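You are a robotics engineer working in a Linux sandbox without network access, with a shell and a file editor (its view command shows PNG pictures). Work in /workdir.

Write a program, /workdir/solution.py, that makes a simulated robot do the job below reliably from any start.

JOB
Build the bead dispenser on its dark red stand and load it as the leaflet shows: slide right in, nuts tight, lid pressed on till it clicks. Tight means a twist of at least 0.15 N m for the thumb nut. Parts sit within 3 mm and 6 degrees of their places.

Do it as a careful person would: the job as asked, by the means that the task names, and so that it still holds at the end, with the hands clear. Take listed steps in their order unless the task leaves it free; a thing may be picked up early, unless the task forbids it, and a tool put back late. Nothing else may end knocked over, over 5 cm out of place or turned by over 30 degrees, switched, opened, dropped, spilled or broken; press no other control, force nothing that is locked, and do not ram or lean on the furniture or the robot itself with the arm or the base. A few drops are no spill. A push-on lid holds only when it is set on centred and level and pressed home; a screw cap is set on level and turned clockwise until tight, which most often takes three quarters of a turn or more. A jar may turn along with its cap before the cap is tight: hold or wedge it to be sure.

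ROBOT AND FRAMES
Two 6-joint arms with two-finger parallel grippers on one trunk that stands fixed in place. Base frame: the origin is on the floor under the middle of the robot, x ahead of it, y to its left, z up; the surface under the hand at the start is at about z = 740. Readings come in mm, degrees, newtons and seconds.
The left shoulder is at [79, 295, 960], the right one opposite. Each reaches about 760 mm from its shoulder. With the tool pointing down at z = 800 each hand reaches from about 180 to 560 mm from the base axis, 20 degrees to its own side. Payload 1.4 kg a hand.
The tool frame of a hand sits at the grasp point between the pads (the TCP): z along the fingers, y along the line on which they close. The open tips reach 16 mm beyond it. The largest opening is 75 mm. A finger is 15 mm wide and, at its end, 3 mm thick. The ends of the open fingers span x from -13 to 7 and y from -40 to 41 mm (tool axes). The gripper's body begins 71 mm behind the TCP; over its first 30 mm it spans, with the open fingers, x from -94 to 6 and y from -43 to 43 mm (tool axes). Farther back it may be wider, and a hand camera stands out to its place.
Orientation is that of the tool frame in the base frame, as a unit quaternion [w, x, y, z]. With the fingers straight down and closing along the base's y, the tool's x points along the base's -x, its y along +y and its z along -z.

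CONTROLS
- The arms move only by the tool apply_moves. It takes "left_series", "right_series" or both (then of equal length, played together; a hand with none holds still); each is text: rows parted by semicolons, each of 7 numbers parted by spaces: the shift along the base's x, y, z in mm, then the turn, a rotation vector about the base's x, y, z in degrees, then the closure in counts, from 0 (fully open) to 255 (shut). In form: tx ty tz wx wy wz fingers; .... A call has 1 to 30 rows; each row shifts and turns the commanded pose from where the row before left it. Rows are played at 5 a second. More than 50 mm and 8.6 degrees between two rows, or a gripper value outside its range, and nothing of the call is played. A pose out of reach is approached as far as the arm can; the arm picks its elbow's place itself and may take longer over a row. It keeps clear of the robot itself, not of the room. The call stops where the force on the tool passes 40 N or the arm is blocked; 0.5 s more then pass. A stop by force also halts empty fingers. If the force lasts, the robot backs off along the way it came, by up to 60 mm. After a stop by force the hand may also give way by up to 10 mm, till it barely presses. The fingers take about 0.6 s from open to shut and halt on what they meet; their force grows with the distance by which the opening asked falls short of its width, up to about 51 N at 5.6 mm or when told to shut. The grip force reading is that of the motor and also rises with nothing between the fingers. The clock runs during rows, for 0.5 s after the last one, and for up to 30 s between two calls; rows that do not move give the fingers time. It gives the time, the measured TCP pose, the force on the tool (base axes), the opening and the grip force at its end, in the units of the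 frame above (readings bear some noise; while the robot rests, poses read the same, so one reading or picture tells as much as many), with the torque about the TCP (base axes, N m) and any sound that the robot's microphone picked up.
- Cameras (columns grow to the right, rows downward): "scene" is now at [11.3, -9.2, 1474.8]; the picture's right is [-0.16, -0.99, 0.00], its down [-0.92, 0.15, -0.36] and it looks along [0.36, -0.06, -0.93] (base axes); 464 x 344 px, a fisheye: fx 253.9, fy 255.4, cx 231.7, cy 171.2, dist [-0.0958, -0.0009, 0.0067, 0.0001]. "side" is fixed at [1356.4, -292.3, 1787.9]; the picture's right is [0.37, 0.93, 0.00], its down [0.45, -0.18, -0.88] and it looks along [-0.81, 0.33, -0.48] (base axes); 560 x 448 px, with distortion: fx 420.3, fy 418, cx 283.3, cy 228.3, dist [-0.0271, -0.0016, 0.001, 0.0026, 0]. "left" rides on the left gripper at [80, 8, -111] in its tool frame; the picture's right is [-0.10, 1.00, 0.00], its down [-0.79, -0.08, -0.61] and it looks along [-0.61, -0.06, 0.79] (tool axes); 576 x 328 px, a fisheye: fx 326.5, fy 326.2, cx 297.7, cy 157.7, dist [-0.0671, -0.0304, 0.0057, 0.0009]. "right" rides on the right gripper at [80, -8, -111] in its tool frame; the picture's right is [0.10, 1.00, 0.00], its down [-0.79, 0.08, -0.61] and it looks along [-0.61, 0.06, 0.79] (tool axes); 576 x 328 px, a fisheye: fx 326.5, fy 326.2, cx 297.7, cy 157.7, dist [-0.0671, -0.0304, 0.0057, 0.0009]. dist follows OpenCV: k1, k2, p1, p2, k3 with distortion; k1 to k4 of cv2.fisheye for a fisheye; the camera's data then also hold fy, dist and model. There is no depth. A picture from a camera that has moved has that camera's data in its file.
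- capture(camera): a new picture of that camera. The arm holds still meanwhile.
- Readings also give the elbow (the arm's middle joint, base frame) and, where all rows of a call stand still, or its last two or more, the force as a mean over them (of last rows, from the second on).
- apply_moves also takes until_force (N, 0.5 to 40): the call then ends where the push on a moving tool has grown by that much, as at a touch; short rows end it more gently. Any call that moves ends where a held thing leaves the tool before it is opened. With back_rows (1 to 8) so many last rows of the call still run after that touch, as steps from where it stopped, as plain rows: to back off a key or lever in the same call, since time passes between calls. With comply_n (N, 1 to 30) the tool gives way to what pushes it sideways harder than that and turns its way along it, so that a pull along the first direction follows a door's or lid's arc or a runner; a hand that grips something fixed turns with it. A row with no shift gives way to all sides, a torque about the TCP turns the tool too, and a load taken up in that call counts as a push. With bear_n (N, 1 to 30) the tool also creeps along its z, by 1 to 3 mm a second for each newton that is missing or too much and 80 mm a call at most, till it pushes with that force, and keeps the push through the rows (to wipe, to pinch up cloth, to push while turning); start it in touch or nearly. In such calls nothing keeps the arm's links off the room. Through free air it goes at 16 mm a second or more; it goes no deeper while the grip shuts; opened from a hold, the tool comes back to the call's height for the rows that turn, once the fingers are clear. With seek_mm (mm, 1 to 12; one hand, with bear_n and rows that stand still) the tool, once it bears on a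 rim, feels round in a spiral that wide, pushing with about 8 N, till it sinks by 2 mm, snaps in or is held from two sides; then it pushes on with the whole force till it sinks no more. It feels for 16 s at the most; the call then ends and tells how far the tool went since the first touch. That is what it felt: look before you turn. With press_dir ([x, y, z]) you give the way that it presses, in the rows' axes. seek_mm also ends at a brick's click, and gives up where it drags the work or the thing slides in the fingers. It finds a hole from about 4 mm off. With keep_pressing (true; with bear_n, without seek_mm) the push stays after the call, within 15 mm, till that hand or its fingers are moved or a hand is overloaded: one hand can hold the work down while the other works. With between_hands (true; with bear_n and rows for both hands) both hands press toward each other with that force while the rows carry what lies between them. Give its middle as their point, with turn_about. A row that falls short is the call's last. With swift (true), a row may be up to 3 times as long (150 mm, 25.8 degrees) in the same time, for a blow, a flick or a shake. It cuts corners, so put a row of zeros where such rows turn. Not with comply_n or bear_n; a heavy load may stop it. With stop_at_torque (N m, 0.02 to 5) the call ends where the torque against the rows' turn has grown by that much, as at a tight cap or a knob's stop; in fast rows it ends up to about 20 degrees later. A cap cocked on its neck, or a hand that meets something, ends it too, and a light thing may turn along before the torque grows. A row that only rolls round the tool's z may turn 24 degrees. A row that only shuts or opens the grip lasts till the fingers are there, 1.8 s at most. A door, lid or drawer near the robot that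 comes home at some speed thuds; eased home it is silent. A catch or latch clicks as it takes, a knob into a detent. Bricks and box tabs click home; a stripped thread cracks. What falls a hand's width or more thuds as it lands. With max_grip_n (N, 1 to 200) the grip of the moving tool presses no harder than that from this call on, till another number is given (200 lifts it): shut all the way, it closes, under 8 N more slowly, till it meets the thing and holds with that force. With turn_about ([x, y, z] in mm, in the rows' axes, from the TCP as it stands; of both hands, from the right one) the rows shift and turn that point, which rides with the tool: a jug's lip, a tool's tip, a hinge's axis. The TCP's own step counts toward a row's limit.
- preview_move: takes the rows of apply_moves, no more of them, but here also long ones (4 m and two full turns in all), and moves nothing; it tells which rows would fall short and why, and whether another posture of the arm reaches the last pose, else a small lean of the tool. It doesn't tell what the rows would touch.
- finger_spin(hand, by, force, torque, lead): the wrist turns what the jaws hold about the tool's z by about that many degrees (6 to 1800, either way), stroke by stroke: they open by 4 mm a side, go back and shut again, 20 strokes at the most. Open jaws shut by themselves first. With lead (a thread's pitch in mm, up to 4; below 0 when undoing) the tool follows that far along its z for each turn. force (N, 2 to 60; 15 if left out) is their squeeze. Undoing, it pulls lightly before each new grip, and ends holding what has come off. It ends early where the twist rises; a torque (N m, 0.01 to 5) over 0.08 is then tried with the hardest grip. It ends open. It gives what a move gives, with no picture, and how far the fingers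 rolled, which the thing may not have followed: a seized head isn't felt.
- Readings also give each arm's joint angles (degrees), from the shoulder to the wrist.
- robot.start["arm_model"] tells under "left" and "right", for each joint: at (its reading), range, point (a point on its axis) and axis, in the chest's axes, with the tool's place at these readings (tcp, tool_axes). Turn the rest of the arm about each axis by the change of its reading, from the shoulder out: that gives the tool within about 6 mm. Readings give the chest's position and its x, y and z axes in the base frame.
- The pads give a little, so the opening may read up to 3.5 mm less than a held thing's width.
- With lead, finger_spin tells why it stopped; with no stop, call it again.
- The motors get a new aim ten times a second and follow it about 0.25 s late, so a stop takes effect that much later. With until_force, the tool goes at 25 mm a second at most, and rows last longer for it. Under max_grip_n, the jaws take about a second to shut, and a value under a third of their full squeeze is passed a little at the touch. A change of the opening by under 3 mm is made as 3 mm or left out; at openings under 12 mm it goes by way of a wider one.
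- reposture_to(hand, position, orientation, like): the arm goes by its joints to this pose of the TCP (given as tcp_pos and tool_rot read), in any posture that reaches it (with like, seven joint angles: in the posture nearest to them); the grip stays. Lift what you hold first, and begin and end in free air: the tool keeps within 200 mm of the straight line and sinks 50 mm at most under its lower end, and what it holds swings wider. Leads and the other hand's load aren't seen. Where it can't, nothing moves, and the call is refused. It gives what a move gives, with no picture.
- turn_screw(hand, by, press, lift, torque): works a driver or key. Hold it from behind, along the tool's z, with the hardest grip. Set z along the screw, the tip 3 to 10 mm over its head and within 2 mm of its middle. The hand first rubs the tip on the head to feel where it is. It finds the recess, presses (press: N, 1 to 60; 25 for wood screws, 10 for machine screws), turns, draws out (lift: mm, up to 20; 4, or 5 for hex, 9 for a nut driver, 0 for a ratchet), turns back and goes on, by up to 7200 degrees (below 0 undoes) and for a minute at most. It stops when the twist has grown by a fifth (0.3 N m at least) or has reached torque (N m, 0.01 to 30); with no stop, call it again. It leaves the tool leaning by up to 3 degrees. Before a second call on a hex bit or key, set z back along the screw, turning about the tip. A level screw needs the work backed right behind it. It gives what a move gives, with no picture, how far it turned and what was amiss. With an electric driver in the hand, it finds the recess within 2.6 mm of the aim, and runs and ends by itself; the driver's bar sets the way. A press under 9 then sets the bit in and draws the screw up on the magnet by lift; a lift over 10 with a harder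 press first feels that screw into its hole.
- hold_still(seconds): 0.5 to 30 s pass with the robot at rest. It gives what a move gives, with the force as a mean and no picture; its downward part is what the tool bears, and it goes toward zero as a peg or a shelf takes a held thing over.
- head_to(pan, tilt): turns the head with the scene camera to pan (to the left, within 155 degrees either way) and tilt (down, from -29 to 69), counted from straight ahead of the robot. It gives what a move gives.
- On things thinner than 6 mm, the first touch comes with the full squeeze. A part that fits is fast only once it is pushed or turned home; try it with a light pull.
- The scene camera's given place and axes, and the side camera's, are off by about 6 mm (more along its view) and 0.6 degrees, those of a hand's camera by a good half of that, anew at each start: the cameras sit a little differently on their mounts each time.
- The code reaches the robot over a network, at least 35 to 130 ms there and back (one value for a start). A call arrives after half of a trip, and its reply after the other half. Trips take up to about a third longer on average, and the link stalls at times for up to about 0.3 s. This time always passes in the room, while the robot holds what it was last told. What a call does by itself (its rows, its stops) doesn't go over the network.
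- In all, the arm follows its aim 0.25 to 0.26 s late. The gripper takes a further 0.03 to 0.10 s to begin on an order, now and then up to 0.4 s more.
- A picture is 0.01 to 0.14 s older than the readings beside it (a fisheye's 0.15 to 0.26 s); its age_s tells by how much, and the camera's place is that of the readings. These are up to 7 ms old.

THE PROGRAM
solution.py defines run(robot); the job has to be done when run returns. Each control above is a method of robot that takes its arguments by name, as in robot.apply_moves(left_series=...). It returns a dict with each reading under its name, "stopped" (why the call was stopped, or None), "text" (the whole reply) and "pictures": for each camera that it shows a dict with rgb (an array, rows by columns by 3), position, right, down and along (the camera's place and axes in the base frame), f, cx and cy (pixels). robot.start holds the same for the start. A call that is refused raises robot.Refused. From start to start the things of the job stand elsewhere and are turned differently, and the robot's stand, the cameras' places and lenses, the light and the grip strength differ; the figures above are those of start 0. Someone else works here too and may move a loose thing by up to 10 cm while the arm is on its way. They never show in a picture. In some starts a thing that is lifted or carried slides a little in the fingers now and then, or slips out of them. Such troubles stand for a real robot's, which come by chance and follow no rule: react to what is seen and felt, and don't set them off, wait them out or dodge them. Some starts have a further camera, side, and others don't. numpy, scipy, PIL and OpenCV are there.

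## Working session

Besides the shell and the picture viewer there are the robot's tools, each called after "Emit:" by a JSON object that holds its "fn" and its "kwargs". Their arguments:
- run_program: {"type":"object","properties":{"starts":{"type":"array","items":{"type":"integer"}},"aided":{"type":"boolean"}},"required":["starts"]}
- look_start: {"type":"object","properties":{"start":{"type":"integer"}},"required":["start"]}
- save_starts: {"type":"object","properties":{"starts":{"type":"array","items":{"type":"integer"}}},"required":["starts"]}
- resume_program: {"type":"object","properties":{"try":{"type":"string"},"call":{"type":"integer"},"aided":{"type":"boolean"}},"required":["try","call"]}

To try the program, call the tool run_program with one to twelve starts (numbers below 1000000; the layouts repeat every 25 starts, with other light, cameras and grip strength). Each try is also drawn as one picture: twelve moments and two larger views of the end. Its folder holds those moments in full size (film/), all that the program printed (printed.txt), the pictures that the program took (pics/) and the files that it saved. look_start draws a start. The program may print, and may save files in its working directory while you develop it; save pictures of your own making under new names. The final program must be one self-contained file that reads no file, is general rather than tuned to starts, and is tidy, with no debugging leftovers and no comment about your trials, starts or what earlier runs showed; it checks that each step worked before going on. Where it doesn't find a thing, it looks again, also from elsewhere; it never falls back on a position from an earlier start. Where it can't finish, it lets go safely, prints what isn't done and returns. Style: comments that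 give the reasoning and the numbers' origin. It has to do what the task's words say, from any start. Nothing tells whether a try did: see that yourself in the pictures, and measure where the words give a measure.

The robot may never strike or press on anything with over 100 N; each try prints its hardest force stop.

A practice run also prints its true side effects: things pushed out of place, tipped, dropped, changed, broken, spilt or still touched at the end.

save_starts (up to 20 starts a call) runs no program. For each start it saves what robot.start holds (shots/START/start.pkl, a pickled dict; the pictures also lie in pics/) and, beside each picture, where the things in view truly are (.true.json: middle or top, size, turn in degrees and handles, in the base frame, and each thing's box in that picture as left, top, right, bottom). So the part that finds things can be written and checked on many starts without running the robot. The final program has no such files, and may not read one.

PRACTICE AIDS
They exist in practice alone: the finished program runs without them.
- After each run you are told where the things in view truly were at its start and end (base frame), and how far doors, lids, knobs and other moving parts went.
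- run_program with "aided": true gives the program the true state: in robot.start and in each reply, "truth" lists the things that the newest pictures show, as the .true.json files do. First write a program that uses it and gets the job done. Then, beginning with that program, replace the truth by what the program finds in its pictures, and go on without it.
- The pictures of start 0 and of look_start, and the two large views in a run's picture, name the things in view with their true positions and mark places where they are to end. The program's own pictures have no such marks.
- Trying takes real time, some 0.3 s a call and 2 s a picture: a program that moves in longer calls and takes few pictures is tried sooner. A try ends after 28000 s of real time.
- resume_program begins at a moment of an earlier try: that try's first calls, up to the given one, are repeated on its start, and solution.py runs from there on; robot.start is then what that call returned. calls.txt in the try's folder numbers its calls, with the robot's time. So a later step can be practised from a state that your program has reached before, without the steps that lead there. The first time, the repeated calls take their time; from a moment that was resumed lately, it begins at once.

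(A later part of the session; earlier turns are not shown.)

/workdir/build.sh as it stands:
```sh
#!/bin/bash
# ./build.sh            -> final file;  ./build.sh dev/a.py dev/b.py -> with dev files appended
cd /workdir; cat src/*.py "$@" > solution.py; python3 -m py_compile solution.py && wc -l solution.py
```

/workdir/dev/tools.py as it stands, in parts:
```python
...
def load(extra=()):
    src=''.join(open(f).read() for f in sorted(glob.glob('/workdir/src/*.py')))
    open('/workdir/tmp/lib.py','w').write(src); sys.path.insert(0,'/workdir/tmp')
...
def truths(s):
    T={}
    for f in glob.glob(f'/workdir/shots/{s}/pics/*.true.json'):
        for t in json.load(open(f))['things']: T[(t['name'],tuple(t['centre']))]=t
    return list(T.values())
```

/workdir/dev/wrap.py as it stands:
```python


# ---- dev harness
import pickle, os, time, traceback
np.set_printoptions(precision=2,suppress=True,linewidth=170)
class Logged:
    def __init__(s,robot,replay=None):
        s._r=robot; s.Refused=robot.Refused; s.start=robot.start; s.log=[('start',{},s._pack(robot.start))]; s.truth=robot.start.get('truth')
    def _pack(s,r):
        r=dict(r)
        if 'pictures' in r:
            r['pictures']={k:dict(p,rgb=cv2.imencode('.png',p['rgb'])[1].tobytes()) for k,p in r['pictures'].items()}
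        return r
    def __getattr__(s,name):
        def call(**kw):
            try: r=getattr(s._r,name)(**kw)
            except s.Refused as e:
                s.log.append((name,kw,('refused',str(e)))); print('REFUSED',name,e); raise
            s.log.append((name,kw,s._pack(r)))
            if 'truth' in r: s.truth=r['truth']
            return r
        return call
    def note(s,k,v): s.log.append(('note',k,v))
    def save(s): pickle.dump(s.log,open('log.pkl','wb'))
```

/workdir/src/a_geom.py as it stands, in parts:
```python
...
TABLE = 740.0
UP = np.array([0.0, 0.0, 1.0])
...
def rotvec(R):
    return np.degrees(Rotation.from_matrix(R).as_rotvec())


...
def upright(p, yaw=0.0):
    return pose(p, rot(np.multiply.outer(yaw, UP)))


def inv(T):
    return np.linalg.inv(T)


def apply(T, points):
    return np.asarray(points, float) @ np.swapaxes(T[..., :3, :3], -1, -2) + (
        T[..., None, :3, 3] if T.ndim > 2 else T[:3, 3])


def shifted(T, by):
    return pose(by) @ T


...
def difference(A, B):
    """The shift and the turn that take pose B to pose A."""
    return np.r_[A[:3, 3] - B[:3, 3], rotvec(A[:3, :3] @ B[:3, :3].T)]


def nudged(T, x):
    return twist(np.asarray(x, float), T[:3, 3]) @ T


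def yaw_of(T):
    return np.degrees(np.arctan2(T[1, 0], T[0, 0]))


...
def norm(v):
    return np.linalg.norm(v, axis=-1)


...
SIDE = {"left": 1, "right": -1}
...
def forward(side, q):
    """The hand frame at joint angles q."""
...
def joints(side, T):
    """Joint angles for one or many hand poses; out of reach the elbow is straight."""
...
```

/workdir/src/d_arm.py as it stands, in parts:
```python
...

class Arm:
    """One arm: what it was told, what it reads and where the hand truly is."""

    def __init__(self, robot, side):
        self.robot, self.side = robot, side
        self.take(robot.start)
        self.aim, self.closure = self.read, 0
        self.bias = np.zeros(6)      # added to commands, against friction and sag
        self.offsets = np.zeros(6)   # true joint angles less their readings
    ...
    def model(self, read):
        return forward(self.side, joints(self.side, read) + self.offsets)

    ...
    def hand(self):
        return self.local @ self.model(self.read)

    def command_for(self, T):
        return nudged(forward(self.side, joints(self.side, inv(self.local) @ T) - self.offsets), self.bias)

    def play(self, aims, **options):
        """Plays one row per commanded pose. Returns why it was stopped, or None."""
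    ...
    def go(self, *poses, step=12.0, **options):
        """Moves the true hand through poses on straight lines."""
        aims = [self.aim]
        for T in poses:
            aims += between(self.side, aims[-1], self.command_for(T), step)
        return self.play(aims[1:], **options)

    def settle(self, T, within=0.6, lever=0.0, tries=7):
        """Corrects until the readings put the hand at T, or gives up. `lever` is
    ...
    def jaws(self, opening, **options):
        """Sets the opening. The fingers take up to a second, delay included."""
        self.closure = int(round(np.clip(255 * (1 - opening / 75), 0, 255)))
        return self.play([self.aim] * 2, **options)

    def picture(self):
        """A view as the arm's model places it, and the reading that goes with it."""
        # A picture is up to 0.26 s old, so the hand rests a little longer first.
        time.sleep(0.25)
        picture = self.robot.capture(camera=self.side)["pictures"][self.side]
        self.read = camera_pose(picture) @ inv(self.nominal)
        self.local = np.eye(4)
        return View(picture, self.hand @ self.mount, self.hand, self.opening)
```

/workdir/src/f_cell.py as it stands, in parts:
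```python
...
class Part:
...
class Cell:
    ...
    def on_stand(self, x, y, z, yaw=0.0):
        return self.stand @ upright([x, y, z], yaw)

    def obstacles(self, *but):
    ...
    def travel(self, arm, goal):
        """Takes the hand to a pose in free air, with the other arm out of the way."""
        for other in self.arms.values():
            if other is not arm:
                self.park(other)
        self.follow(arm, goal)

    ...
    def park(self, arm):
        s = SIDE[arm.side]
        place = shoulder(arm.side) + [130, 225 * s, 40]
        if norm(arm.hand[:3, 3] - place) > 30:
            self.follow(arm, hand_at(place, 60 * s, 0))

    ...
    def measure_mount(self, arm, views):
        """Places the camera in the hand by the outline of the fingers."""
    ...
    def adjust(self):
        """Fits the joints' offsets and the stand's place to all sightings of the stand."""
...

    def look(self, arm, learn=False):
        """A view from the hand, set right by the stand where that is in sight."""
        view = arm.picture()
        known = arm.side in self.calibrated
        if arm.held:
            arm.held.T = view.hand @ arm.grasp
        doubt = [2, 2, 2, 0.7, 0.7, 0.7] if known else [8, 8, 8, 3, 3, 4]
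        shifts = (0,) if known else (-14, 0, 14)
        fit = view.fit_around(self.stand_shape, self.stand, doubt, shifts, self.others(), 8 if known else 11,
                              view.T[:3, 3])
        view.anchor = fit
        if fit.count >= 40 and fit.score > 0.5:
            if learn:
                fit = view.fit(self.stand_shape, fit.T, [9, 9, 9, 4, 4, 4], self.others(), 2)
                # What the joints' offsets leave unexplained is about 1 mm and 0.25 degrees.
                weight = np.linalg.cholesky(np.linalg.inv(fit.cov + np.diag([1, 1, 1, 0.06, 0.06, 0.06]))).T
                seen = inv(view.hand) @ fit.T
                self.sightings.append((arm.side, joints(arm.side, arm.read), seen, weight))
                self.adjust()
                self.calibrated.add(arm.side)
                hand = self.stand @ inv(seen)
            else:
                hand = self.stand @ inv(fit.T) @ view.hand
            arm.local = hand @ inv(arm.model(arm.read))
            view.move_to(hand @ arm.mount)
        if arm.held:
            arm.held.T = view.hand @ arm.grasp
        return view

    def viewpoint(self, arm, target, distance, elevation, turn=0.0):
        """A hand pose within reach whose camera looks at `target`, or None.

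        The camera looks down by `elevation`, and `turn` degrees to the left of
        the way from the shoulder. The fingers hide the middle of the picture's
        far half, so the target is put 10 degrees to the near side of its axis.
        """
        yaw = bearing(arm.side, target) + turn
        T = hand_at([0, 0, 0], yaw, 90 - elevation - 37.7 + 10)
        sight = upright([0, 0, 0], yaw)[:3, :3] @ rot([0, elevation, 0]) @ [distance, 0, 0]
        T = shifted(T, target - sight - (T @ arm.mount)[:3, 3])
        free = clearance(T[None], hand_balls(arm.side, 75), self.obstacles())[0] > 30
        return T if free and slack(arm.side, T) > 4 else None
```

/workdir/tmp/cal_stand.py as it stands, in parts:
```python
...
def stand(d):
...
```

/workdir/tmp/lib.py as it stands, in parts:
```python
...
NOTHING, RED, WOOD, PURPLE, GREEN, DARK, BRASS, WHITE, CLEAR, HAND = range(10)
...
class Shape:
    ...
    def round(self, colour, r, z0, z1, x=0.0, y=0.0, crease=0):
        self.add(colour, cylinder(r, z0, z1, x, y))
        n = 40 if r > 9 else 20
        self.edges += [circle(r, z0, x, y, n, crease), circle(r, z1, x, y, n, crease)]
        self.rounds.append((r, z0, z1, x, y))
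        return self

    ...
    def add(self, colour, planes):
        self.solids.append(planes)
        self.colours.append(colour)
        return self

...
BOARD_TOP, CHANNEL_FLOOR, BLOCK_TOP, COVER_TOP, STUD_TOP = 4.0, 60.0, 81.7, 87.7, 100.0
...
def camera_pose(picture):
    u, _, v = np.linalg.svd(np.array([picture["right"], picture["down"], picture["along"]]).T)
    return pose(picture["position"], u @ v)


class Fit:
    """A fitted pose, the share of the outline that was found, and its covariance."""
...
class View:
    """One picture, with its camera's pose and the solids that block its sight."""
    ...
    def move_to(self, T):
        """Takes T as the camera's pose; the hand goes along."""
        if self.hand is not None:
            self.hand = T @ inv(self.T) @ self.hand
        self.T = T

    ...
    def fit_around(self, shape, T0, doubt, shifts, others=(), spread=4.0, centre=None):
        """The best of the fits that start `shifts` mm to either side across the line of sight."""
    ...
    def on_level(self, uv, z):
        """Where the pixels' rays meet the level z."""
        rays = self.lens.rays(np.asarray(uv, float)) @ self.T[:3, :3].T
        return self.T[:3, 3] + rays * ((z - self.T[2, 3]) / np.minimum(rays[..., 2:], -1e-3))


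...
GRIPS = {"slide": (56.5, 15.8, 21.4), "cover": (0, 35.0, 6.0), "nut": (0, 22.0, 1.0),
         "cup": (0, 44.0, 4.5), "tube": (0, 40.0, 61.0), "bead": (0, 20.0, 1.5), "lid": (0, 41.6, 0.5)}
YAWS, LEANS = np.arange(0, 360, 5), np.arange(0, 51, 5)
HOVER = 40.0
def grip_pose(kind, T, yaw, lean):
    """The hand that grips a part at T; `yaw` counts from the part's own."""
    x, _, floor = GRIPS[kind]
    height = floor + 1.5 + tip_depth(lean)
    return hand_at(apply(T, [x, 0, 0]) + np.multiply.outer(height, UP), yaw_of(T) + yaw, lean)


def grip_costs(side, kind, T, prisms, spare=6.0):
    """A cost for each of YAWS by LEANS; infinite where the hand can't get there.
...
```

```bash
cd /workdir; cat >> src/f_cell.py <<'E'

    def calibrate(self, arm):
        """Looks at the stand from three sides, each time with another opening."""
        target, views = apply(self.stand, [0, -15, 45]), []
        choices = [(280, 50), (320, 42), (380, 35), (450, 32), (530, 28), (620, 26)]
        for turn, opening in ((0, 75), (40, 50), (-40, 30)):
            spots = (self.viewpoint(arm, target, d, e, turn * share) for d, e in choices for share in (1, 0.6))
            spot = next((T for T in spots if T is not None), None)
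            if spot is not None:
                arm.closure = closure_for(opening)
                self.travel(arm, spot)
                views.append((arm.picture(), arm.read))
        self.measure_mount(arm, [view for view, _ in views])
        for view, read in views:
            view.hand = arm.model(read)
            view.T = view.hand @ arm.mount
            self.anchor(arm, view, read, learn=True)
        arm.local = np.eye(4)
        return arm.side in self.calibrated

    def find_stand(self, view):
        """The best fit of the stand to any dark red patch of about its size."""
        _, _, stats, middles = cv2.connectedComponentsWithStats((view.looks[RED] > 0.5).astype(np.uint8))
        best = Fit(None)
        for stat, middle in zip(stats[1:], middles[1:]):
            p = view.on_level(middle, TABLE + 50)
            area = stat[4] * (norm(p - view.T[:3, 3]) / view.lens.f[0]) ** 2
            if 2500 < area < 25000 and norm(p[:2]) < 950 and p[0] > 100:
                for yaw in range(-180, 1, 20):
                    fit = view.fit(self.stand_shape, upright([p[0], p[1], TABLE], yaw), [20, 20, 3, 0.3, 0.3, 15])
                    if fit.count > 60 and fit.score > best.score:
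                        best = fit
        return best
E
python3 - <<'E'
s=open('/workdir/src/f_cell.py').read()
a=s.index('    def look(self'); b=s.index('    def viewpoint(')
s=s[:a]+'''    def anchor(self, arm, view, read, learn=False):
        """Sets a view right by the stand, if that is in sight."""
        known = arm.side in self.calibrated
        doubt = [2, 2, 2, 0.7, 0.7, 0.7] if known else [8, 8, 8, 3, 3, 4]
        fit = view.fit_around(self.stand_shape, self.stand, doubt, (0,) if known else (-14, 0, 14),
                              self.others(), 8 if known else 11, view.T[:3, 3])
        view.anchor = fit
        if fit.count < 40 or fit.score < 0.5:
            return
        if learn:
            fit = view.fit(self.stand_shape, fit.T, [9, 9, 9, 4, 4, 4], self.others(), 2)
            # What the joints' offsets leave unexplained is about 1 mm and 0.25 degrees.
            weight = np.linalg.cholesky(np.linalg.inv(fit.cov + np.diag([1, 1, 1, 0.06, 0.06, 0.06]))).T
            self.sightings.append((arm.side, joints(arm.side, read), inv(view.hand) @ fit.T, weight))
            self.adjust()
            self.calibrated.add(arm.side)
        view.move_to(self.stand @ inv(fit.T) @ view.T)

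    def look(self, arm, learn=False):
        """A view from the hand, as true as the stand in it can make it."""
        view = arm.picture()
        arm.seen_at(view.hand)
        self.anchor(arm, view, arm.read, learn)
        arm.seen_at(view.hand)
        return view

'''+s[b:]
open('/workdir/src/f_cell.py','w').write(s)
s=open('/workdir/src/d_arm.py').read()
s=s.replace('''    def command_for(''','''    def seen_at(self, hand):
        """Takes the hand's true pose from a picture; a held part goes along."""
        self.local = hand @ inv(self.model(self.read))
        if self.held:
            self.held.T = hand @ self.grasp

    def command_for(''')
s=s.replace("self.closure = int(round(np.clip(255 * (1 - opening / 75), 0, 255)))","self.closure = closure_for(opening)")
s=s.replace('''class Arm:''','''def closure_for(opening):
    return int(round(np.clip(255 * (1 - opening / 75), 0, 255)))


class Arm:''')
s=s.replace('"""A view as the arm\'s model places it, and the reading that goes with it."""','"""A view from the hand, placed as the arm\'s model has it."""')
open('/workdir/src/d_arm.py','w').write(s)
E
cat > src/h_handle.py <<'E'


# ---------------------------------------------------------- picking and placing

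class Lost(Exception):
    """A part isn't where it was thought to be: moved, missed or dropped."""


ROUND = ("nut", "cup", "tube", "bead", "lid")


class Handler(Cell):

    def refit(self, arm, view, part, spread=8):
        """Fits a resting part anew. It stands upright at a known height, so what
        the fit finds in height and tilt is the hand's error and is put there."""
        turn = 0.01 if part.kind in ROUND else 5
        tilt = 0.2 if part.kind in ROUND else 0.6
        others = self.others(part) + [(self.stand_shape, self.stand)]
        fit = view.fit_around(part.shape, part.T, [5, 5, 1.5, tilt, tilt, turn], (-6, 0, 6), others, spread)
        if fit.score < 0.45 or fit.count < 15:
            return fit
        part.T = upright([*fit.T[:2, 3], part.T[2, 3]], yaw_of(fit.T))
        view.move_to(part.T @ inv(fit.T) @ view.T)
        arm.seen_at(view.hand)
        return fit

    def check_grasp(self, arm, view, doubt=1.0):
        """Fits the held part in the picture and updates its pose in the hand."""
        part = arm.held
        turn = 0.01 if part.kind in ROUND else 2
        fit = view.fit(part.shape, part.T, np.array([1, 1, 1, 2, 2, turn]) * doubt,
                       [(self.stand_shape, self.stand)], 5.5, view.hand[:3, 3])
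        if fit.score > 0.45 and fit.count >= 15:
            part.T, arm.grasp = fit.T, inv(view.hand) @ fit.T
        return fit

    def plan(self, part, goals, sides=tuple(SIDE)):
        """The cheapest way to take a part to one of the poses `goals` in one grip.

        Gives cost, arm, lean, the grip's yaw on the part and the part's pose at the end.
        """
        prisms, best = np.array(self.obstacles(part)), (np.inf,)
        for side in sides:
            take = grip_costs(side, part.kind, part.T, prisms)
            for goal in goals if np.isfinite(take).any() else ():
                put = grip_costs(side, part.kind, goal, prisms, spare=3)
                total = take + (put.min(0) if part.kind in ROUND else put)
                i, j = np.unravel_index(total.argmin(), total.shape)
                if part.kind in ROUND:
                    goal = goal @ upright([0, 0, 0], YAWS[put[:, j].argmin()] - YAWS[i])
                if total[i, j] < best[0]:
                    best = total[i, j], self.arms[side], LEANS[j], YAWS[i], goal
        return best
E
cat > dev/e3.py <<'E'

KIND={'dispenser slide':'slide','dispenser cover':'cover','dispenser tube':'tube','catch cup':'cup','gumball bead':'bead','thumb nut':'nut','dispenser lid':'lid','bead rest':'rest'}
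def truth_of(R,kind):
    return [(t['centre'],t['yaw'],t['tilt'],t['foot_top_z']) for t in R.truth if KIND.get(t['name'])==kind]
def add_truth(c,R):
    for t in R.truth:
        k=KIND.get(t['name'])
        if k and not any(p.kind==k and norm(p.T[:2,3]-t['centre'][:2])<12 for p in c.parts):
            c.parts.append(Part(k,upright([*t['centre'][:2],t['foot_top_z'][0]],t['yaw'])))
def show(arm,tag=''):
    r=arm.reply; s=arm.side
    print(f"  {tag} t{r['clock']} lag",difference(arm.aim,arm.read),'F',r[s+'_force'],'Tq',r[s+'_ft_torque'],'op',r[s+'_opening'],r[s+'_grip_force'],r['stopped'],[l for l in r['text'].split('\n') if not l.startswith(('left','right','chest','head','clock'))])
def setup(R):
    c=Handler(R); add_truth(c,R)
    for a in c.arms.values(): c.park(a)
    R.head_to(pan=0,tilt=55)
    p=R.capture(camera='scene')['pictures']['scene']; add_truth(c,R)
    f=c.find_stand(View(p,camera_pose(p))); c.stand=c.stand_guess=upright([*f.T[:2,3],TABLE],yaw_of(f.T)); print('stand',c.stand[:3,3],yaw_of(c.stand),f.score)
    for a in c.arms.values():
        print(a.side,c.calibrate(a),'mount',difference(a.mount,a.nominal),'off',a.offsets,'stand',c.stand[:3,3],yaw_of(c.stand)); add_truth(c,R)
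    for side,q,seen,w in c.sightings: print('  res',side,difference(forward(side,q+c.arms[side].offsets)@seen,c.stand))
    return c
def pick(c,R,arm,part,yaw,lean,squeeze=99):
    w=GRIPS[part.kind][1]; arm.closure=closure_for(w+14)
    c.travel(arm,shifted(grip_pose(part.kind,part.T,yaw,lean),HOVER*UP))
    for h in (12,0):
        v=c.look(arm); T0=part.T; f=c.refit(arm,v,part); print('  refit',part.kind,round(f.score,2),f.count,difference(f.T,T0),'anchor',round(v.anchor.score,2),v.anchor.count,truth_of(R,part.kind))
        g=shifted(grip_pose(part.kind,part.T,yaw,lean),h*UP); arm.go(g)
    print('  settle',arm.settle(g,.8),difference(arm.hand,g))
    v=c.look(arm); T0=part.T; f=c.refit(arm,v,part,4); print('  refit',round(f.score,2),f.count,difference(f.T,T0),difference(arm.hand,g))
    arm.jaws(max(0,w-squeeze/9)); arm.play([arm.aim]); show(arm,'closed')
    arm.held=part; arm.grasp=inv(arm.hand)@part.T
    off=apply(arm.grasp,[GRIPS[part.kind][0],0,0])[1]; arm.grasp=shifted(arm.grasp,[0,-off,0]); print('  off',off)
    arm.go(shifted(arm.hand,HOVER*UP)); show(arm,'lifted')
    v=c.look(arm); T0=part.T; f=c.check_grasp(arm,v,2); print('  inhand',round(f.score,2),f.count,difference(f.T,T0),truth_of(R,part.kind))
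def line_up(c,R,arm,G,lever=0,n=3):
    for k in range(n):
        v=c.look(arm); T0=arm.held.T; f=c.check_grasp(arm,v); e=difference(arm.held.T,G)
        print('  line',round(v.anchor.score,2),v.anchor.count,'held',round(f.score,2),f.count,difference(f.T,T0),'err',e)
        if norm(e[:2])+lever*abs(np.radians(e[5]))<.6 and abs(e[2])<1.5: break
        g=G@inv(arm.grasp); arm.go(g); print('  settle',arm.settle(g,.5,lever))
def lower(c,R,arm,G,zs,tag='down'):
    for z in zs:
        arm.go(shifted(G,z*UP)@inv(arm.grasp),step=6); print('  z',z,difference(arm.hand@arm.grasp,G),end=''); show(arm,tag)
def release(c,R,arm):
    part=arm.held; part.T=arm.hand@arm.grasp; arm.jaws(GRIPS[part.kind][1]+8); arm.held=None; show(arm,'open'); arm.bias*=0
    arm.go(shifted(arm.hand,HOVER*UP))
    v=c.look(arm); f=v.fit(part.shape,part.T,[3,3,3,3,3,3],[(c.stand_shape,c.stand)],8); L=inv(c.stand)@f.T
    print('  after',round(f.score,2),f.count,L[:3,3],rotvec(L[:3,:3]),truth_of(R,part.kind)); part.T=f.T
def wiggle(c,R,arm,G,z,amp=1.5,turn=1.):
    for k in range(2):
        poses=[nudged(shifted(G,z*UP),[amp*np.cos(a)*(k+1)*.7,amp*np.sin(a)*(k+1)*.7,0,0,0,turn*np.sin(a*1.7)])@inv(arm.grasp) for a in np.arange(0,13,1.)]
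        arm.go(*poses,shifted(G,z*UP)@inv(arm.grasp),step=20); e=difference(arm.hand@arm.grasp,G); print('  wig',e,end=''); show(arm)
        if e[2]<z+3: break
def run(robot):
    R=Logged(robot)
    try: main(R)
    except Exception: traceback.print_exc()
    R.save()
def get(c,kind): return next(p for p in c.parts if p.kind==kind and not p.done)
def main(R):
    c=setup(R)
    p=get(c,'slide'); cost,arm,lean,yaw,G=c.plan(p,[c.on_stand(22,0,CHANNEL_FLOOR)]); print('SLIDE',cost,arm.side,lean,yaw)
    pick(c,R,arm,p,yaw,lean); c.travel(arm,shifted(G,45*UP)@inv(arm.grasp))
    line_up(c,R,arm,shifted(G,26*UP),60)
    lower(c,R,arm,G,[21,17])
    if difference(arm.hand@arm.grasp,G)[2]>19.5: wiggle(c,R,arm,G,17)
    lower(c,R,arm,G,[10,1])
    for x in (19,17,15,13):
        G=c.on_stand(x,0,CHANNEL_FLOOR); lower(c,R,arm,G,[1],f'x{x}')
    lower(c,R,arm,c.on_stand(16,0,CHANNEL_FLOOR),[0]); release(c,R,arm)
    p=get(c,'cover'); cost,arm,lean,yaw,G=c.plan(p,[c.on_stand(0,0,BLOCK_TOP,y) for y in (0,180)]); print('COVER',cost,arm.side,lean,yaw)
    pick(c,R,arm,p,yaw,lean); c.travel(arm,shifted(G,45*UP)@inv(arm.grasp))
    line_up(c,R,arm,shifted(G,22*UP),53)
    lower(c,R,arm,G,[17,13])
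    if difference(arm.hand@arm.grasp,G)[2]>15.5: wiggle(c,R,arm,G,13)
    lower(c,R,arm,G,[7,1,-2]); release(c,R,arm)
E
cat > tmp/t.py <<'E'
import sys; sys.path.insert(0,'/workdir/dev')
from tools import *
S=pickle.load(open('tmp/stands.pkl','rb'))
KIND={'dispenser slide':'slide','dispenser cover':'cover','dispenser tube':'tube','catch cup':'cup','gumball bead':'bead','thumb nut':'nut','dispenser lid':'lid','bead rest':'rest'}
class R: pass
for s in range(20):
    if s==11: continue
    r=R(); r.start=pickle.load(open(f'/workdir/shots/{s}/start.pkl','rb')); c=Handler(r); c.stand=upright([*S[s][:2,3],TABLE],yaw_of(S[s]))
    for t in truths(s):
        if t['name'] in KIND: c.parts.append(Part(KIND[t['name']],upright([*t['centre'][:2],t['foot_top_z'][0]],t['yaw'])))
    out=[];t0=time.time()
    for kind,goals in (('slide',[(22,0,60,0)]),('cover',[(0,0,81.7,0),(0,0,81.7,180)]),('nut',[(45,28,87.7,0)]),('nut',[(-45,-28,87.7,0)]),('cup',[(34,-76,4,0)]),('tube',[(0,0,87.7,0)]),('bead',[(0,0,170,0)]),('bead',[(0,0,170,0)]),('bead',[(0,0,170,0)]),('lid',[(0,0,162,0)])):
        ps=[p for p in c.parts if p.kind==kind and not p.done]
        if not ps: out.append(kind+':?');continue
        b=min(((c.plan(p,[c.on_stand(*g) for g in goals]),p) for p in ps),key=lambda x:x[0][0]); p=b[1]; b=b[0]
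        out.append(f'{kind}:'+(f'{b[1].side[0]}{b[2]}/{b[0]:.0f}'+(f'@{b[3]}' if kind=='slide' else '') if len(b)>1 else 'NO'))
        p.done=True; p.T=c.on_stand(*goals[0]) if kind!='bead' else c.on_stand(0,0,60)
    print(s,' '.join(out),round(time.time()-t0,1))
E
python3 tmp/t.py
```

```text
0 slide:l35/9@355 cover:l0/2 nut:l25/8 nut:l0/3 cup:NO tube:r40/8 bead:l25/8 bead:l25/10 bead:l25/11 lid:l35/10 0.3
1 slide:l0/3@190 cover:l0/1 nut:l25/8 nut:? cup:l25/8 tube:l20/4 bead:l25/7 bead:l40/10 bead:l30/11 lid:l45/14 0.2
2 slide:NO cover:l40/9 nut:r40/11 nut:l45/12 cup:r0/5 tube:r45/9 bead:r45/12 bead:r45/12 bead:r45/14 lid:r45/11 0.2
3 slide:l45/14@10 cover:l30/6 nut:r35/10 nut:l20/7 cup:r0/3 tube:r40/8 bead:l35/10 bead:l35/12 bead:NO lid:r40/11 0.3
4 slide:r50/11@45 cover:r15/6 nut:r0/5 nut:r35/11 cup:r0/3 tube:r0/3 bead:r15/6 bead:r15/6 bead:NO lid:r15/5 0.2
5 slide:NO cover:l25/6 nut:r30/9 nut:l40/11 cup:r0/3 tube:l35/7 bead:r30/8 bead:r30/8 bead:l35/11 lid:r25/8 0.3
6 slide:l30/6@40 cover:l25/5 nut:l30/9 nut:l0/3 cup:r30/9 tube:l45/9 bead:l30/8 bead:l30/8 bead:NO lid:l35/9 0.2
7 slide:NO cover:l35/7 nut:l40/11 nut:l25/8 cup:r45/12 tube:NO bead:l40/10 bead:l40/10 bead:l40/10 lid:l50/16 0.2
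8 slide:l0/0@0 cover:l0/0 nut:l0/3 nut:l0/3 cup:l40/11 tube:l0/3 bead:l0/3 bead:l0/5 bead:l35/11 lid:l0/4 0.3
9 slide:r50/10@45 cover:NO nut:r0/3 nut:NO cup:r0/3 tube:r20/4 bead:r25/7 bead:r25/9 bead:r25/10 lid:r20/7 0.2
10 slide:l35/7@40 cover:l25/6 nut:l35/10 nut:l0/5 cup:r35/10 tube:r40/8 bead:r40/10 bead:r45/13 bead:NO lid:r40/10 0.2
12 slide:l0/1@175 cover:l0/0 nut:l0/5 nut:l0/3 cup:r25/8 tube:l40/8 bead:l15/6 bead:l20/8 bead:r45/19 lid:l25/7 0.3
13 slide:l0/0@170 cover:l20/4 nut:l0/4 nut:l20/7 cup:l30/9 tube:l0/2 bead:l15/5 bead:l15/5 bead:l15/6 lid:l30/9 0.3
14 slide:l25/5@20 cover:l15/3 nut:l25/8 nut:l0/3 cup:r45/14 tube:l40/8 bead:l35/9 bead:r40/10 bead:r40/10 lid:r40/10 0.2
15 slide:l25/5@35 cover:l20/4 nut:l25/8 nut:l35/10 cup:r30/10 tube:l45/9 bead:l25/8 bead:l25/8 bead:l25/8 lid:l35/15 0.2
16 slide:NO cover:l20/4 nut:r25/8 nut:l0/3 cup:l0/3 tube:r35/7 bead:r35/9 bead:l25/10 bead:r35/11 lid:r35/9 0.3
17 slide:r0/0@165 cover:r25/5 nut:r0/3 nut:r0/3 cup:r0/3 tube:r0/0 bead:r0/2 bead:r0/2 bead:r0/5 lid:r0/2 0.3
18 slide:l20/6@60 cover:l20/4 nut:l25/8 nut:l0/3 cup:r40/12 tube:l40/9 bead:l25/7 bead:l25/10 bead:l30/11 lid:l45/13 0.2
19 slide:l35/7@10 cover:l20/5 nut:l30/9 nut:l0/4 cup:r45/14 tube:r50/12 bead:l30/8 bead:l30/8 bead:NO lid:l30/9 0.2
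```

```bash
cd /workdir; ./build.sh dev/wrap.py dev/e3.py
```

```text
1195 solution.py
```

Emit:
{"fn": "run_program", "kwargs": {"starts": [17,14,6], "aided": true}}

```text
start 17: the program ran to its end; ended at 103 s after 82 calls; force stops 0; side effects: none; picture: runs/007_start17/film.png
truly, at the start (base frame, mm): dispenser slide middle [443.0, -5.0, 759.0], turned -41.0 degrees; dispenser cover middle [622.0, -198.0, 750.0], turned -134.0 degrees; dispenser tube middle [312.0, -568.0, 781.0], turned -179.0 degrees; catch cup middle [429.0, -471.0, 749.0], turned 89.0 degrees; gumball bead middle [291.0, -412.0, 762.0], turned 145.0 degrees; gumball bead middle [224.0, -370.0, 750.0], turned 89.0 degrees; gumball bead middle [149.0, -507.0, 750.0], turned -72.0 degrees; thumb nut middle [406.0, -145.0, 747.0], turned -140.0 degrees; thumb nut middle [555.0, -362.0, 747.0], turned 136.0 degrees; dispenser lid middle [264.0, -503.0, 746.0], turned -145.0 degrees; bead rest middle [226.0, -445.0, 747.0], turned -135.0 degrees; dispenser leaflet middle [494.0, -642.0, 873.0], turned -139.0 degrees
truly, at the end (base frame, mm): dispenser slide middle [401.0, -384.0, 819.0], turned -135.0 degrees; dispenser cover middle [552.0, -184.0, 750.0], turned -136.0 degrees; dispenser tube middle [312.0, -568.0, 781.0], turned -179.0 degrees; catch cup middle [429.0, -471.0, 749.0], turned 89.0 degrees; gumball bead middle [291.0, -412.0, 762.0], turned 145.0 degrees; gumball bead middle [224.0, -370.0, 750.0], turned 89.0 degrees; gumball bead middle [149.0, -507.0, 750.0], turned -72.0 degrees; thumb nut middle [406.0, -145.0, 747.0], turned -140.0 degrees; thumb nut middle [555.0, -362.0, 747.0], turned 136.0 degrees; dispenser lid middle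 [264.0, -503.0, 746.0], turned -145.0 degrees; bead rest middle [226.0, -445.0, 747.0], turned -135.0 degrees; dispenser leaflet middle [494.0, -642.0, 873.0], turned -139.0 degrees; finished sample tray middle [738.0, -399.0, 782.0], turned 45.0 degrees; capsule cup middle [145.0, -675.0, 754.0], turned -135.0 degrees; price sign middle [581.0, -765.0, 791.0], turned 45.0 degrees
4, 0.6, -0.1] Tq [0.01, -0.03, 0.03] op 14.2 54.7 None []
  z 0 [-1.   -0.63  0.4  -0.12  0.08 -0.38]  down t73.8 lag [ 0.06  0.05  0.22 -0.04 -0.33  0.18] F [4.5, -0.4, 1.5] Tq [0.15, -0.11, 0.02] op 14.2 54.7 None []
  open t75.3 lag [ 0.41  0.14  0.13 -0.12  0.01  0.29] F [4.0, -0.3, -0.2] Tq [-0.03, -0.01, 0.05] op 24.3 0.0 None []
  after 0.98 47 [17.76 -0.02 59.52] [0.64 0.21 0.04] [([401.0, -384.0, 819.0], -135.0, 0, [800.0, 837.0])]
COVER 5.313518818590897 right 25 145
  refit cover 0.07 86 [-5.69 -5.24 -5.75 -0.03 -0.01  1.76] anchor 0.0 0 [([551.0, -184.0, 750.0], -135.0, 0, [740.0, 761.0])]
  refit cover 0.03 112 [-9.54  7.51 -5.84 -0.   -0.03 -1.05] anchor 0.0 0 [([551.0, -184.0, 750.0], -135.0, 0, [740.0, 761.0])]
  settle True [ 0.48 -0.61  0.62 -0.09 -0.1   0.1 ]
  refit 0.01 100 [-3.67  4.48 -5.6   0.01 -0.   -0.78] [ 0.47 -0.45  0.4  -0.02 -0.15  0.13]
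  closed t87.7 lag [ 0.35  0.65 -1.94  0.15  0.22 -0.18] F [-1.6, -1.0, 2.6] Tq [-0.01, 0.02, 0.04] op 24.3 0.0 None []
  off 0.2199583844536619
  lifted t89.1 lag [-0.67  0.53  4.01  0.07 -0.15 -0.07] F [-2.8, -1.1, -2.2] Tq [0.02, -0.06, 0.0] op 24.3 0.0 None []
  inhand 0.0 84 [0. 0. 0. 0. 0. 0.] [([552.0, -184.0, 750.0], -136.0, 0, [740.0, 761.0])]
  line 0.29 34 held 0.11 71 [ 0.1   0.27  0.04 -0.72 -0.51  0.84] err [-1.52 -1.39 22.2  -0.14  0.42 -0.2 ]
  settle True
  line 0.23 36 held 0.07 66 [ 0.06 -0.79 -0.38 -1.03  0.2  -1.22] err [-0.33  0.17 -0.14  0.05 -0.04  0.01]
  z 17 [ 0.09 -0.42 17.7  -0.02 -0.2  -0.06]  down t96.3 lag [ 1.38  1.16 -1.4   0.36  0.    0.3 ] F [0.1, 0.3, 1.3] Tq [-0.05, 0.05, -0.01] op 24.3 0.0 None []
  z 13 [ 0.57 -0.27 13.61  0.09 -0.2  -0.04]  down t97.1 lag [ 0.89  1.04 -1.3   0.24 -0.01  0.28] F [0.7, 0.4, 1.4] Tq [-0.03, 0.08, -0.01] op 24.3 0.0 None []
  z 7 [ 0.75 -0.47  7.12  0.09 -0.2  -0.04]  down t98.1 lag [ 0.71  1.24 -0.81  0.24 -0.01  0.28] F [-0.5, -0.5, 1.8] Tq [-0.02, 0.02, 0.0] op 24.3 0.0 None []
  z 1 [ 0.93 -0.17  0.82  0.09 -0.2  -0.04]  down t99.0 lag [ 0.53  0.94 -0.51  0.24 -0.01  0.28] F [-0.7, -0.4, 2.1] Tq [-0.04, 0.07, -0.01] op 24.3 0.0 None []
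  z -2 [ 1.32 -0.27 -1.28  0.09 -0.2  -0.04]  down t99.8 lag [ 0.14  1.03 -1.41  0.24 -0.01  0.28] F [0.4, 0.8, 1.2] Tq [-0.03, 0.05, -0.01] op 24.3 0.0 None []
  open t101.1 lag [-0.15  1.32 -0.71  0.11 -0.12  0.36] F [-3.1, 1.3, 0.2] Tq [-0.04, 0.0, -0.01] op 43.4 0.1 None []
  after 0.14 83 [-1.26  4.12 82.86] [-0.4   0.66 -1.13] [([552.0, -184.0, 750.0], -136.0, 0, [740.0, 761.0])]

start 14: the program ran to its end; ended at 120 s after 95 calls; force stops 0; side effects: none; picture: runs/007_start14/film.png
truly, at the start (base frame, mm): dispenser slide middle [291.0, 345.0, 759.0], turned 80.0 degrees; dispenser cover middle [556.0, 239.0, 750.0], turned -178.0 degrees; dispenser tube middle [327.0, -252.0, 781.0], turned -106.0 degrees; catch cup middle [606.0, 29.0, 749.0], turned -134.0 degrees; gumball bead middle [517.0, -105.0, 764.0], turned -85.0 degrees; gumball bead middle [522.0, -155.0, 764.0], turned -85.0 degrees; gumball bead middle [547.0, -298.0, 750.0], turned 108.0 degrees; thumb nut middle [332.0, 221.0, 747.0], turned -155.0 degrees; thumb nut middle [329.0, 133.0, 747.0], turned -176.0 degrees; dispenser lid middle [602.0, -109.0, 746.0], turned 93.0 degrees; capsule cup middle [485.0, -398.0, 754.0], turned -90.0 degrees; puffy flower charm middle [544.0, -485.0, 746.0], turned -60.0 degrees; capsule cup middle [530.0, -326.0, 754.0], turned -90.0 degrees; puffy heart charm middle [555.0, -550.0, 746.0], turned -85.0 degrees; capsule cup middle [565.0, -400.0, 754.0], turned -90.0 degrees; puffy butterfly charm middle [551.0, -610.0, 746.0], turned -78.0 degrees
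truly, at the end (base frame, mm): dispenser slide middle [505.0, 62.0, 819.0], turned -90.0 degrees; dispenser cover middle [506.0, 80.0, 832.0], turned 90.0 degrees; dispenser tube middle [327.0, -252.0, 781.0], turned -106.0 degrees; catch cup middle [606.0, 29.0, 749.0], turned -134.0 degrees; gumball bead middle [517.0, -105.0, 764.0], turned -85.0 degrees; gumball bead middle [522.0, -155.0, 764.0], turned -85.0 degrees; gumball bead middle [547.0, -298.0, 750.0], turned 108.0 degrees; thumb nut middle [329.0, 133.0, 747.0], turned -176.0 degrees; dispenser lid middle [602.0, -109.0, 746.0], turned 93.0 degrees; bead rest middle [522.0, -155.0, 747.0], turned -85.0 degrees; dispenser leaflet middle [751.0, -60.0, 873.0], turned -90.0 degrees; finished sample tray middle [754.0, 290.0, 782.0], turned 90.0 degrees; capsule cup middle [530.0, -326.0, 754.0], turned -90.0 degrees; capsule cup middle [485.0, -398.0, 754.0], turned -90.0 degrees; price sign middle [902.0, -80.0, 791.0], turned 90.0 degrees
14 -0.31] F [-6.1, 3.3, -0.8] Tq [-0.06, -0.04, 0.05] op 14.7 57.2 None []
  open t77.3 lag [ 0.57  1.59 -0.65  0.39 -0.18 -0.24] F [0.3, 0.3, 0.2] Tq [0.02, 0.0, 0.01] op 23.7 0.1 None []
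  after 0.98 39 [18.17  1.03 61.1 ] [0.98 0.42 0.83] [([505.0, 62.0, 819.0], -90.0, 0, [800.0, 837.0])]
COVER 3.298545469836693 left 15 195
  refit cover 0.87 87 [-1.92 19.18 -0.47  0.32 -0.29  1.23] anchor 1.0 34 [([556.0, 239.0, 750.0], -178.0, 0, [740.0, 761.0])]
  refit cover 0.75 88 [ 0.04  1.68 -1.07  0.16 -0.22  0.12] anchor 0.96 31 [([556.0, 239.0, 750.0], -178.0, 0, [740.0, 761.0])]
  settle True [-0.15  0.23 -0.17 -0.1   0.07 -0.1 ]
  refit 0.75 92 [ 0.93 -0.17 -1.46  0.73 -0.14 -0.37] [ 0.   -0.05 -0.03 -0.73  0.07 -0.08]
  closed t91.9 lag [ 1.99  0.19 -1.64  0.01 -0.18 -0.22] F [-2.4, 1.1, 3.6] Tq [0.13, 0.18, -0.01] op 34.6 56.4 None []
  off -0.20458999489230223
  lifted t93.2 lag [ 1.71  0.04  3.83 -0.11 -0.11 -0.1 ] F [0.2, 0.7, -1.7] Tq [0.05, -0.01, 0.01] op 34.6 56.4 None []
  inhand 0.69 91 [0.32 0.04 0.28 0.47 0.15 0.09] [([557.0, 239.0, 783.0], -178.0, 0, [772.0, 794.0])]
  line 1.0 18 held 0.77 83 [ 0.04  0.23  0.17 -0.08  0.49 -0.08] err [-0.94  2.2  20.21  0.26  0.67  0.39]
  settle False
  line 1.0 22 held 0.75 80 [ 0.02  0.09  0.02 -0.08  0.13 -0.03] err [ 0.03  1.31 -1.81  0.15  0.31  0.03]
  settle False
  line 1.0 21 held 0.79 81 [-0.01  0.1   0.07 -0.04  0.05  0.01] err [ 2.17  0.24  0.49  0.1  -0.16  0.  ]
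  settle True
  z 17 [ 0.09 -0.49 17.61 -0.06  0.19 -0.07]  down t113.7 lag [ 0.58  0.25 -0.67 -0.04 -0.26  0.18] F [2.4, -0.8, 1.4] Tq [0.04, 0.05, 0.01] op 34.6 57.0 None []
  z 13 [-0.19  0.33 13.51  0.01  0.3  -0.01]  down t114.5 lag [ 0.8  -0.56 -0.57 -0.12 -0.36  0.12] F [-2.0, 0.9, 0.9] Tq [0.0, 0.04, -0.01] op 34.6 56.6 None []
  z 7 [-0.1   0.34  8.31  0.01  0.3  -0.01]  down t115.2 lag [ 0.71 -0.57 -1.37 -0.12 -0.36  0.12] F [0.5, -0.3, 0.8] Tq [0.04, 0.09, -0.01] op 34.6 56.7 None []
  z 1 [-0.21  0.34  2.61  0.01  0.3  -0.01]  down t116.0 lag [ 0.82 -0.57 -1.66 -0.12 -0.36  0.12] F [-0.4, 0.1, 1.1] Tq [0.05, 0.0, 0.03] op 34.6 56.1 None []
  z -2 [-0.31  0.34  0.8   0.01  0.3  -0.01]  down t116.8 lag [ 0.92 -0.57 -2.86 -0.12 -0.36  0.12] F [2.3, -0.6, 5.6] Tq [-0.27, -0.27, -0.03] op 34.6 56.7 None []
  open t118.4 lag [ 0.92 -0.47 -3.36 -0.12 -0.36  0.12] F [-0.6, -0.6, -0.3] Tq [0.01, 0.01, 0.02] op 42.6 0.0 None []
  after 0.8 71 [-0.55  0.3  82.94] [ -0.47  -0.42 179.93] [([506.0, 80.0, 832.0], 90.0, 0, [821.0, 842.0])]

start 6: the program ran to its end; ended at 125 s after 95 calls; force stops 0; side effects: none; picture: runs/007_start6/film.png
truly, at the start (base frame, mm): dispenser slide middle [459.0, 402.0, 759.0], turned -57.0 degrees; dispenser cover middle [602.0, 404.0, 750.0], turned 3.0 degrees; dispenser tube middle [623.0, 4.0, 781.0], turned 101.0 degrees; catch cup middle [621.0, -98.0, 749.0], turned -79.0 degrees; gumball bead middle [488.0, 43.0, 750.0], turned 149.0 degrees; gumball bead middle [381.0, -11.0, 750.0], turned 134.0 degrees; gumball bead middle [435.0, -143.0, 750.0], turned -100.0 degrees; thumb nut middle [329.0, 240.0, 747.0], turned -69.0 degrees; thumb nut middle [520.0, 286.0, 747.0], turned -145.0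 degrees; dispenser lid middle [556.0, -52.0, 746.0], turned -81.0 degrees; capsule cup middle [535.0, -348.0, 754.0], turned -90.0 degrees; puffy flower charm middle [594.0, -435.0, 746.0], turned -60.0 degrees; capsule cup middle [580.0, -275.0, 754.0], turned -90.0 degrees; capsule cup middle [615.0, -350.0, 754.0], turned -90.0 degrees; puffy heart charm middle [605.0, -500.0, 746.0], turned -85.0 degrees; puffy butterfly charm middle [601.0, -560.0, 746.0], turned -78.0 degrees
truly, at the end (base frame, mm): dispenser slide middle [555.0, 112.0, 819.0], turned -90.0 degrees; dispenser cover middle [555.0, 130.0, 832.0], turned -90.0 degrees; dispenser tube middle [623.0, 4.0, 781.0], turned 101.0 degrees; catch cup middle [621.0, -98.0, 749.0], turned -79.0 degrees; gumball bead middle [488.0, 43.0, 750.0], turned 149.0 degrees; gumball bead middle [381.0, -11.0, 750.0], turned 134.0 degrees; gumball bead middle [435.0, -143.0, 750.0], turned -100.0 degrees; thumb nut middle [329.0, 240.0, 747.0], turned -69.0 degrees; dispenser lid middle [556.0, -52.0, 746.0], turned -81.0 degrees; bead rest middle [482.0, -45.0, 747.0], turned -86.0 degrees; dispenser leaflet middle [802.0, -44.0, 873.0], turned -91.0 degrees; finished sample tray middle [804.0, 340.0, 782.0], turned 90.0 degrees; capsule cup middle [580.0, -275.0, 754.0], turned -90.0 degrees; price sign middle [952.0, -30.0, 791.0], turned 90.0 degrees
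5, 0.05, 0.05] op 24.5 0.0 None []
  after 0.92 39 [20.94 -0.79 59.88] [-0.22  0.03  0.94] [([555.0, 112.0, 819.0], -90.0, 0, [800.0, 837.0])]
COVER 5.147650897981862 left 25 30
  refit cover 0.97 99 [ 11.37 -11.28   1.15   0.02  -0.52  -1.33] anchor 0.0 0 [([602.0, 404.0, 750.0], 3.0, 0, [740.0, 761.0])]
  refit cover 0.8 108 [ 1.1  -0.41  0.59  0.34 -0.33 -0.06] anchor 0.0 0 [([602.0, 404.0, 750.0], 3.0, 0, [740.0, 761.0])]
  settle True [-0.24  0.32 -0.16 -0.12  0.05 -0.14]
  refit 0.78 103 [ 0.42  0.08  0.48  0.29 -0.35  0.01] [-0.29  0.56 -0.05 -0.09  0.04 -0.06]
  closed t99.6 lag [ 1.49 -1.07 -2.03  0.18  0.04  0.24] F [-1.2, -0.6, 1.9] Tq [0.04, 0.1, -0.01] op 35.4 58.5 None []
  off -0.7966444054232866
  lifted t101.0 lag [ 3.   -0.35  2.97  0.23 -0.46  0.08] F [-3.9, -0.6, -2.1] Tq [0.03, -0.02, -0.03] op 35.4 57.9 None []
  inhand 0.79 100 [ 0.03 -0.14  0.38 -0.14 -0.07 -0.  ] [([600.0, 404.0, 785.0], 3.0, 0, [774.0, 796.0])]
  line 0.95 30 held 0.82 85 [ 0.07 -0.09 -0.1  -0.09  0.07  0.2 ] err [-3.19  1.84 20.27  0.35  0.68  0.57]
  settle True
  line 0.89 33 held 0.81 81 [-0.    0.03  0.02  0.08  0.01 -0.04] err [ 0.03 -0.58  0.4   0.07 -0.26 -0.07]
  settle True
  line 0.9 33 held 0.81 79 [-0.01 -0.13 -0.09 -0.1   0.1  -0.01] err [ 0.42 -0.61 -0.84 -0.14 -0.03  0.02]
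  settle True
  z 17 [ 0.04  0.53 18.62 -0.12  0.19  0.01]  down t115.8 lag [ 2.26 -1.73  0.22 -0.04 -0.46  0.1 ] F [2.4, 0.0, 0.7] Tq [0.0, 0.03, 0.01] op 35.4 57.7 None []
  z 13 [ 0.08  0.1  15.64 -0.17  0.06 -0.13]  down t116.6 lag [ 2.25 -1.32 -0.79  0.01 -0.33  0.23] F [1.1, 0.0, 2.2] Tq [0.0, 0.04, 0.0] op 35.4 58.0 None []
  wig [-0.35 -0.85 15.23 -0.39  0.1   0.37]   t120.0 lag [ 2.63 -0.41 -0.4   0.21 -0.38 -0.26] F [-2.2, 0.5, -0.2] Tq [-0.02, 0.0, 0.0] op 35.4 58.1 None []
  z 7 [-0.47 -0.99 10.34 -0.24  0.14  0.38]  down t120.8 lag [ 2.73 -0.23 -1.49  0.06 -0.43 -0.26] F [0.7, -0.1, 0.6] Tq [-0.04, 0.08, 0.0] op 35.4 58.2 None []
  z 1 [-0.45 -1.16  4.64 -0.39  0.1   0.37]  down t121.7 lag [ 2.72 -0.11 -1.8   0.21 -0.38 -0.26] F [0.1, 0.1, 0.3] Tq [-0.02, 0.05, 0.0] op 35.4 57.9 None []
  z -2 [-0.32 -0.24  1.13 -0.39  0.1   0.37]  down t122.5 lag [ 2.62 -1.01 -1.3   0.21 -0.38 -0.26] F [0.2, 0.2, 1.3] Tq [0.04, 0.07, 0.02] op 35.4 58.1 None []
  open t123.5 lag [ 3.01 -0.6  -0.2   0.23 -0.23 -0.03] F [4.6, -0.4, 1.8] Tq [0.04, 0.05, -0.01] op 43.4 0.3 None []
  after 0.87 74 [ 0.82 -0.35 83.07] [-0.05 -0.76  0.09] [([555.0, 130.0, 832.0], -90.0, 0, [821.0, 842.0])]
```

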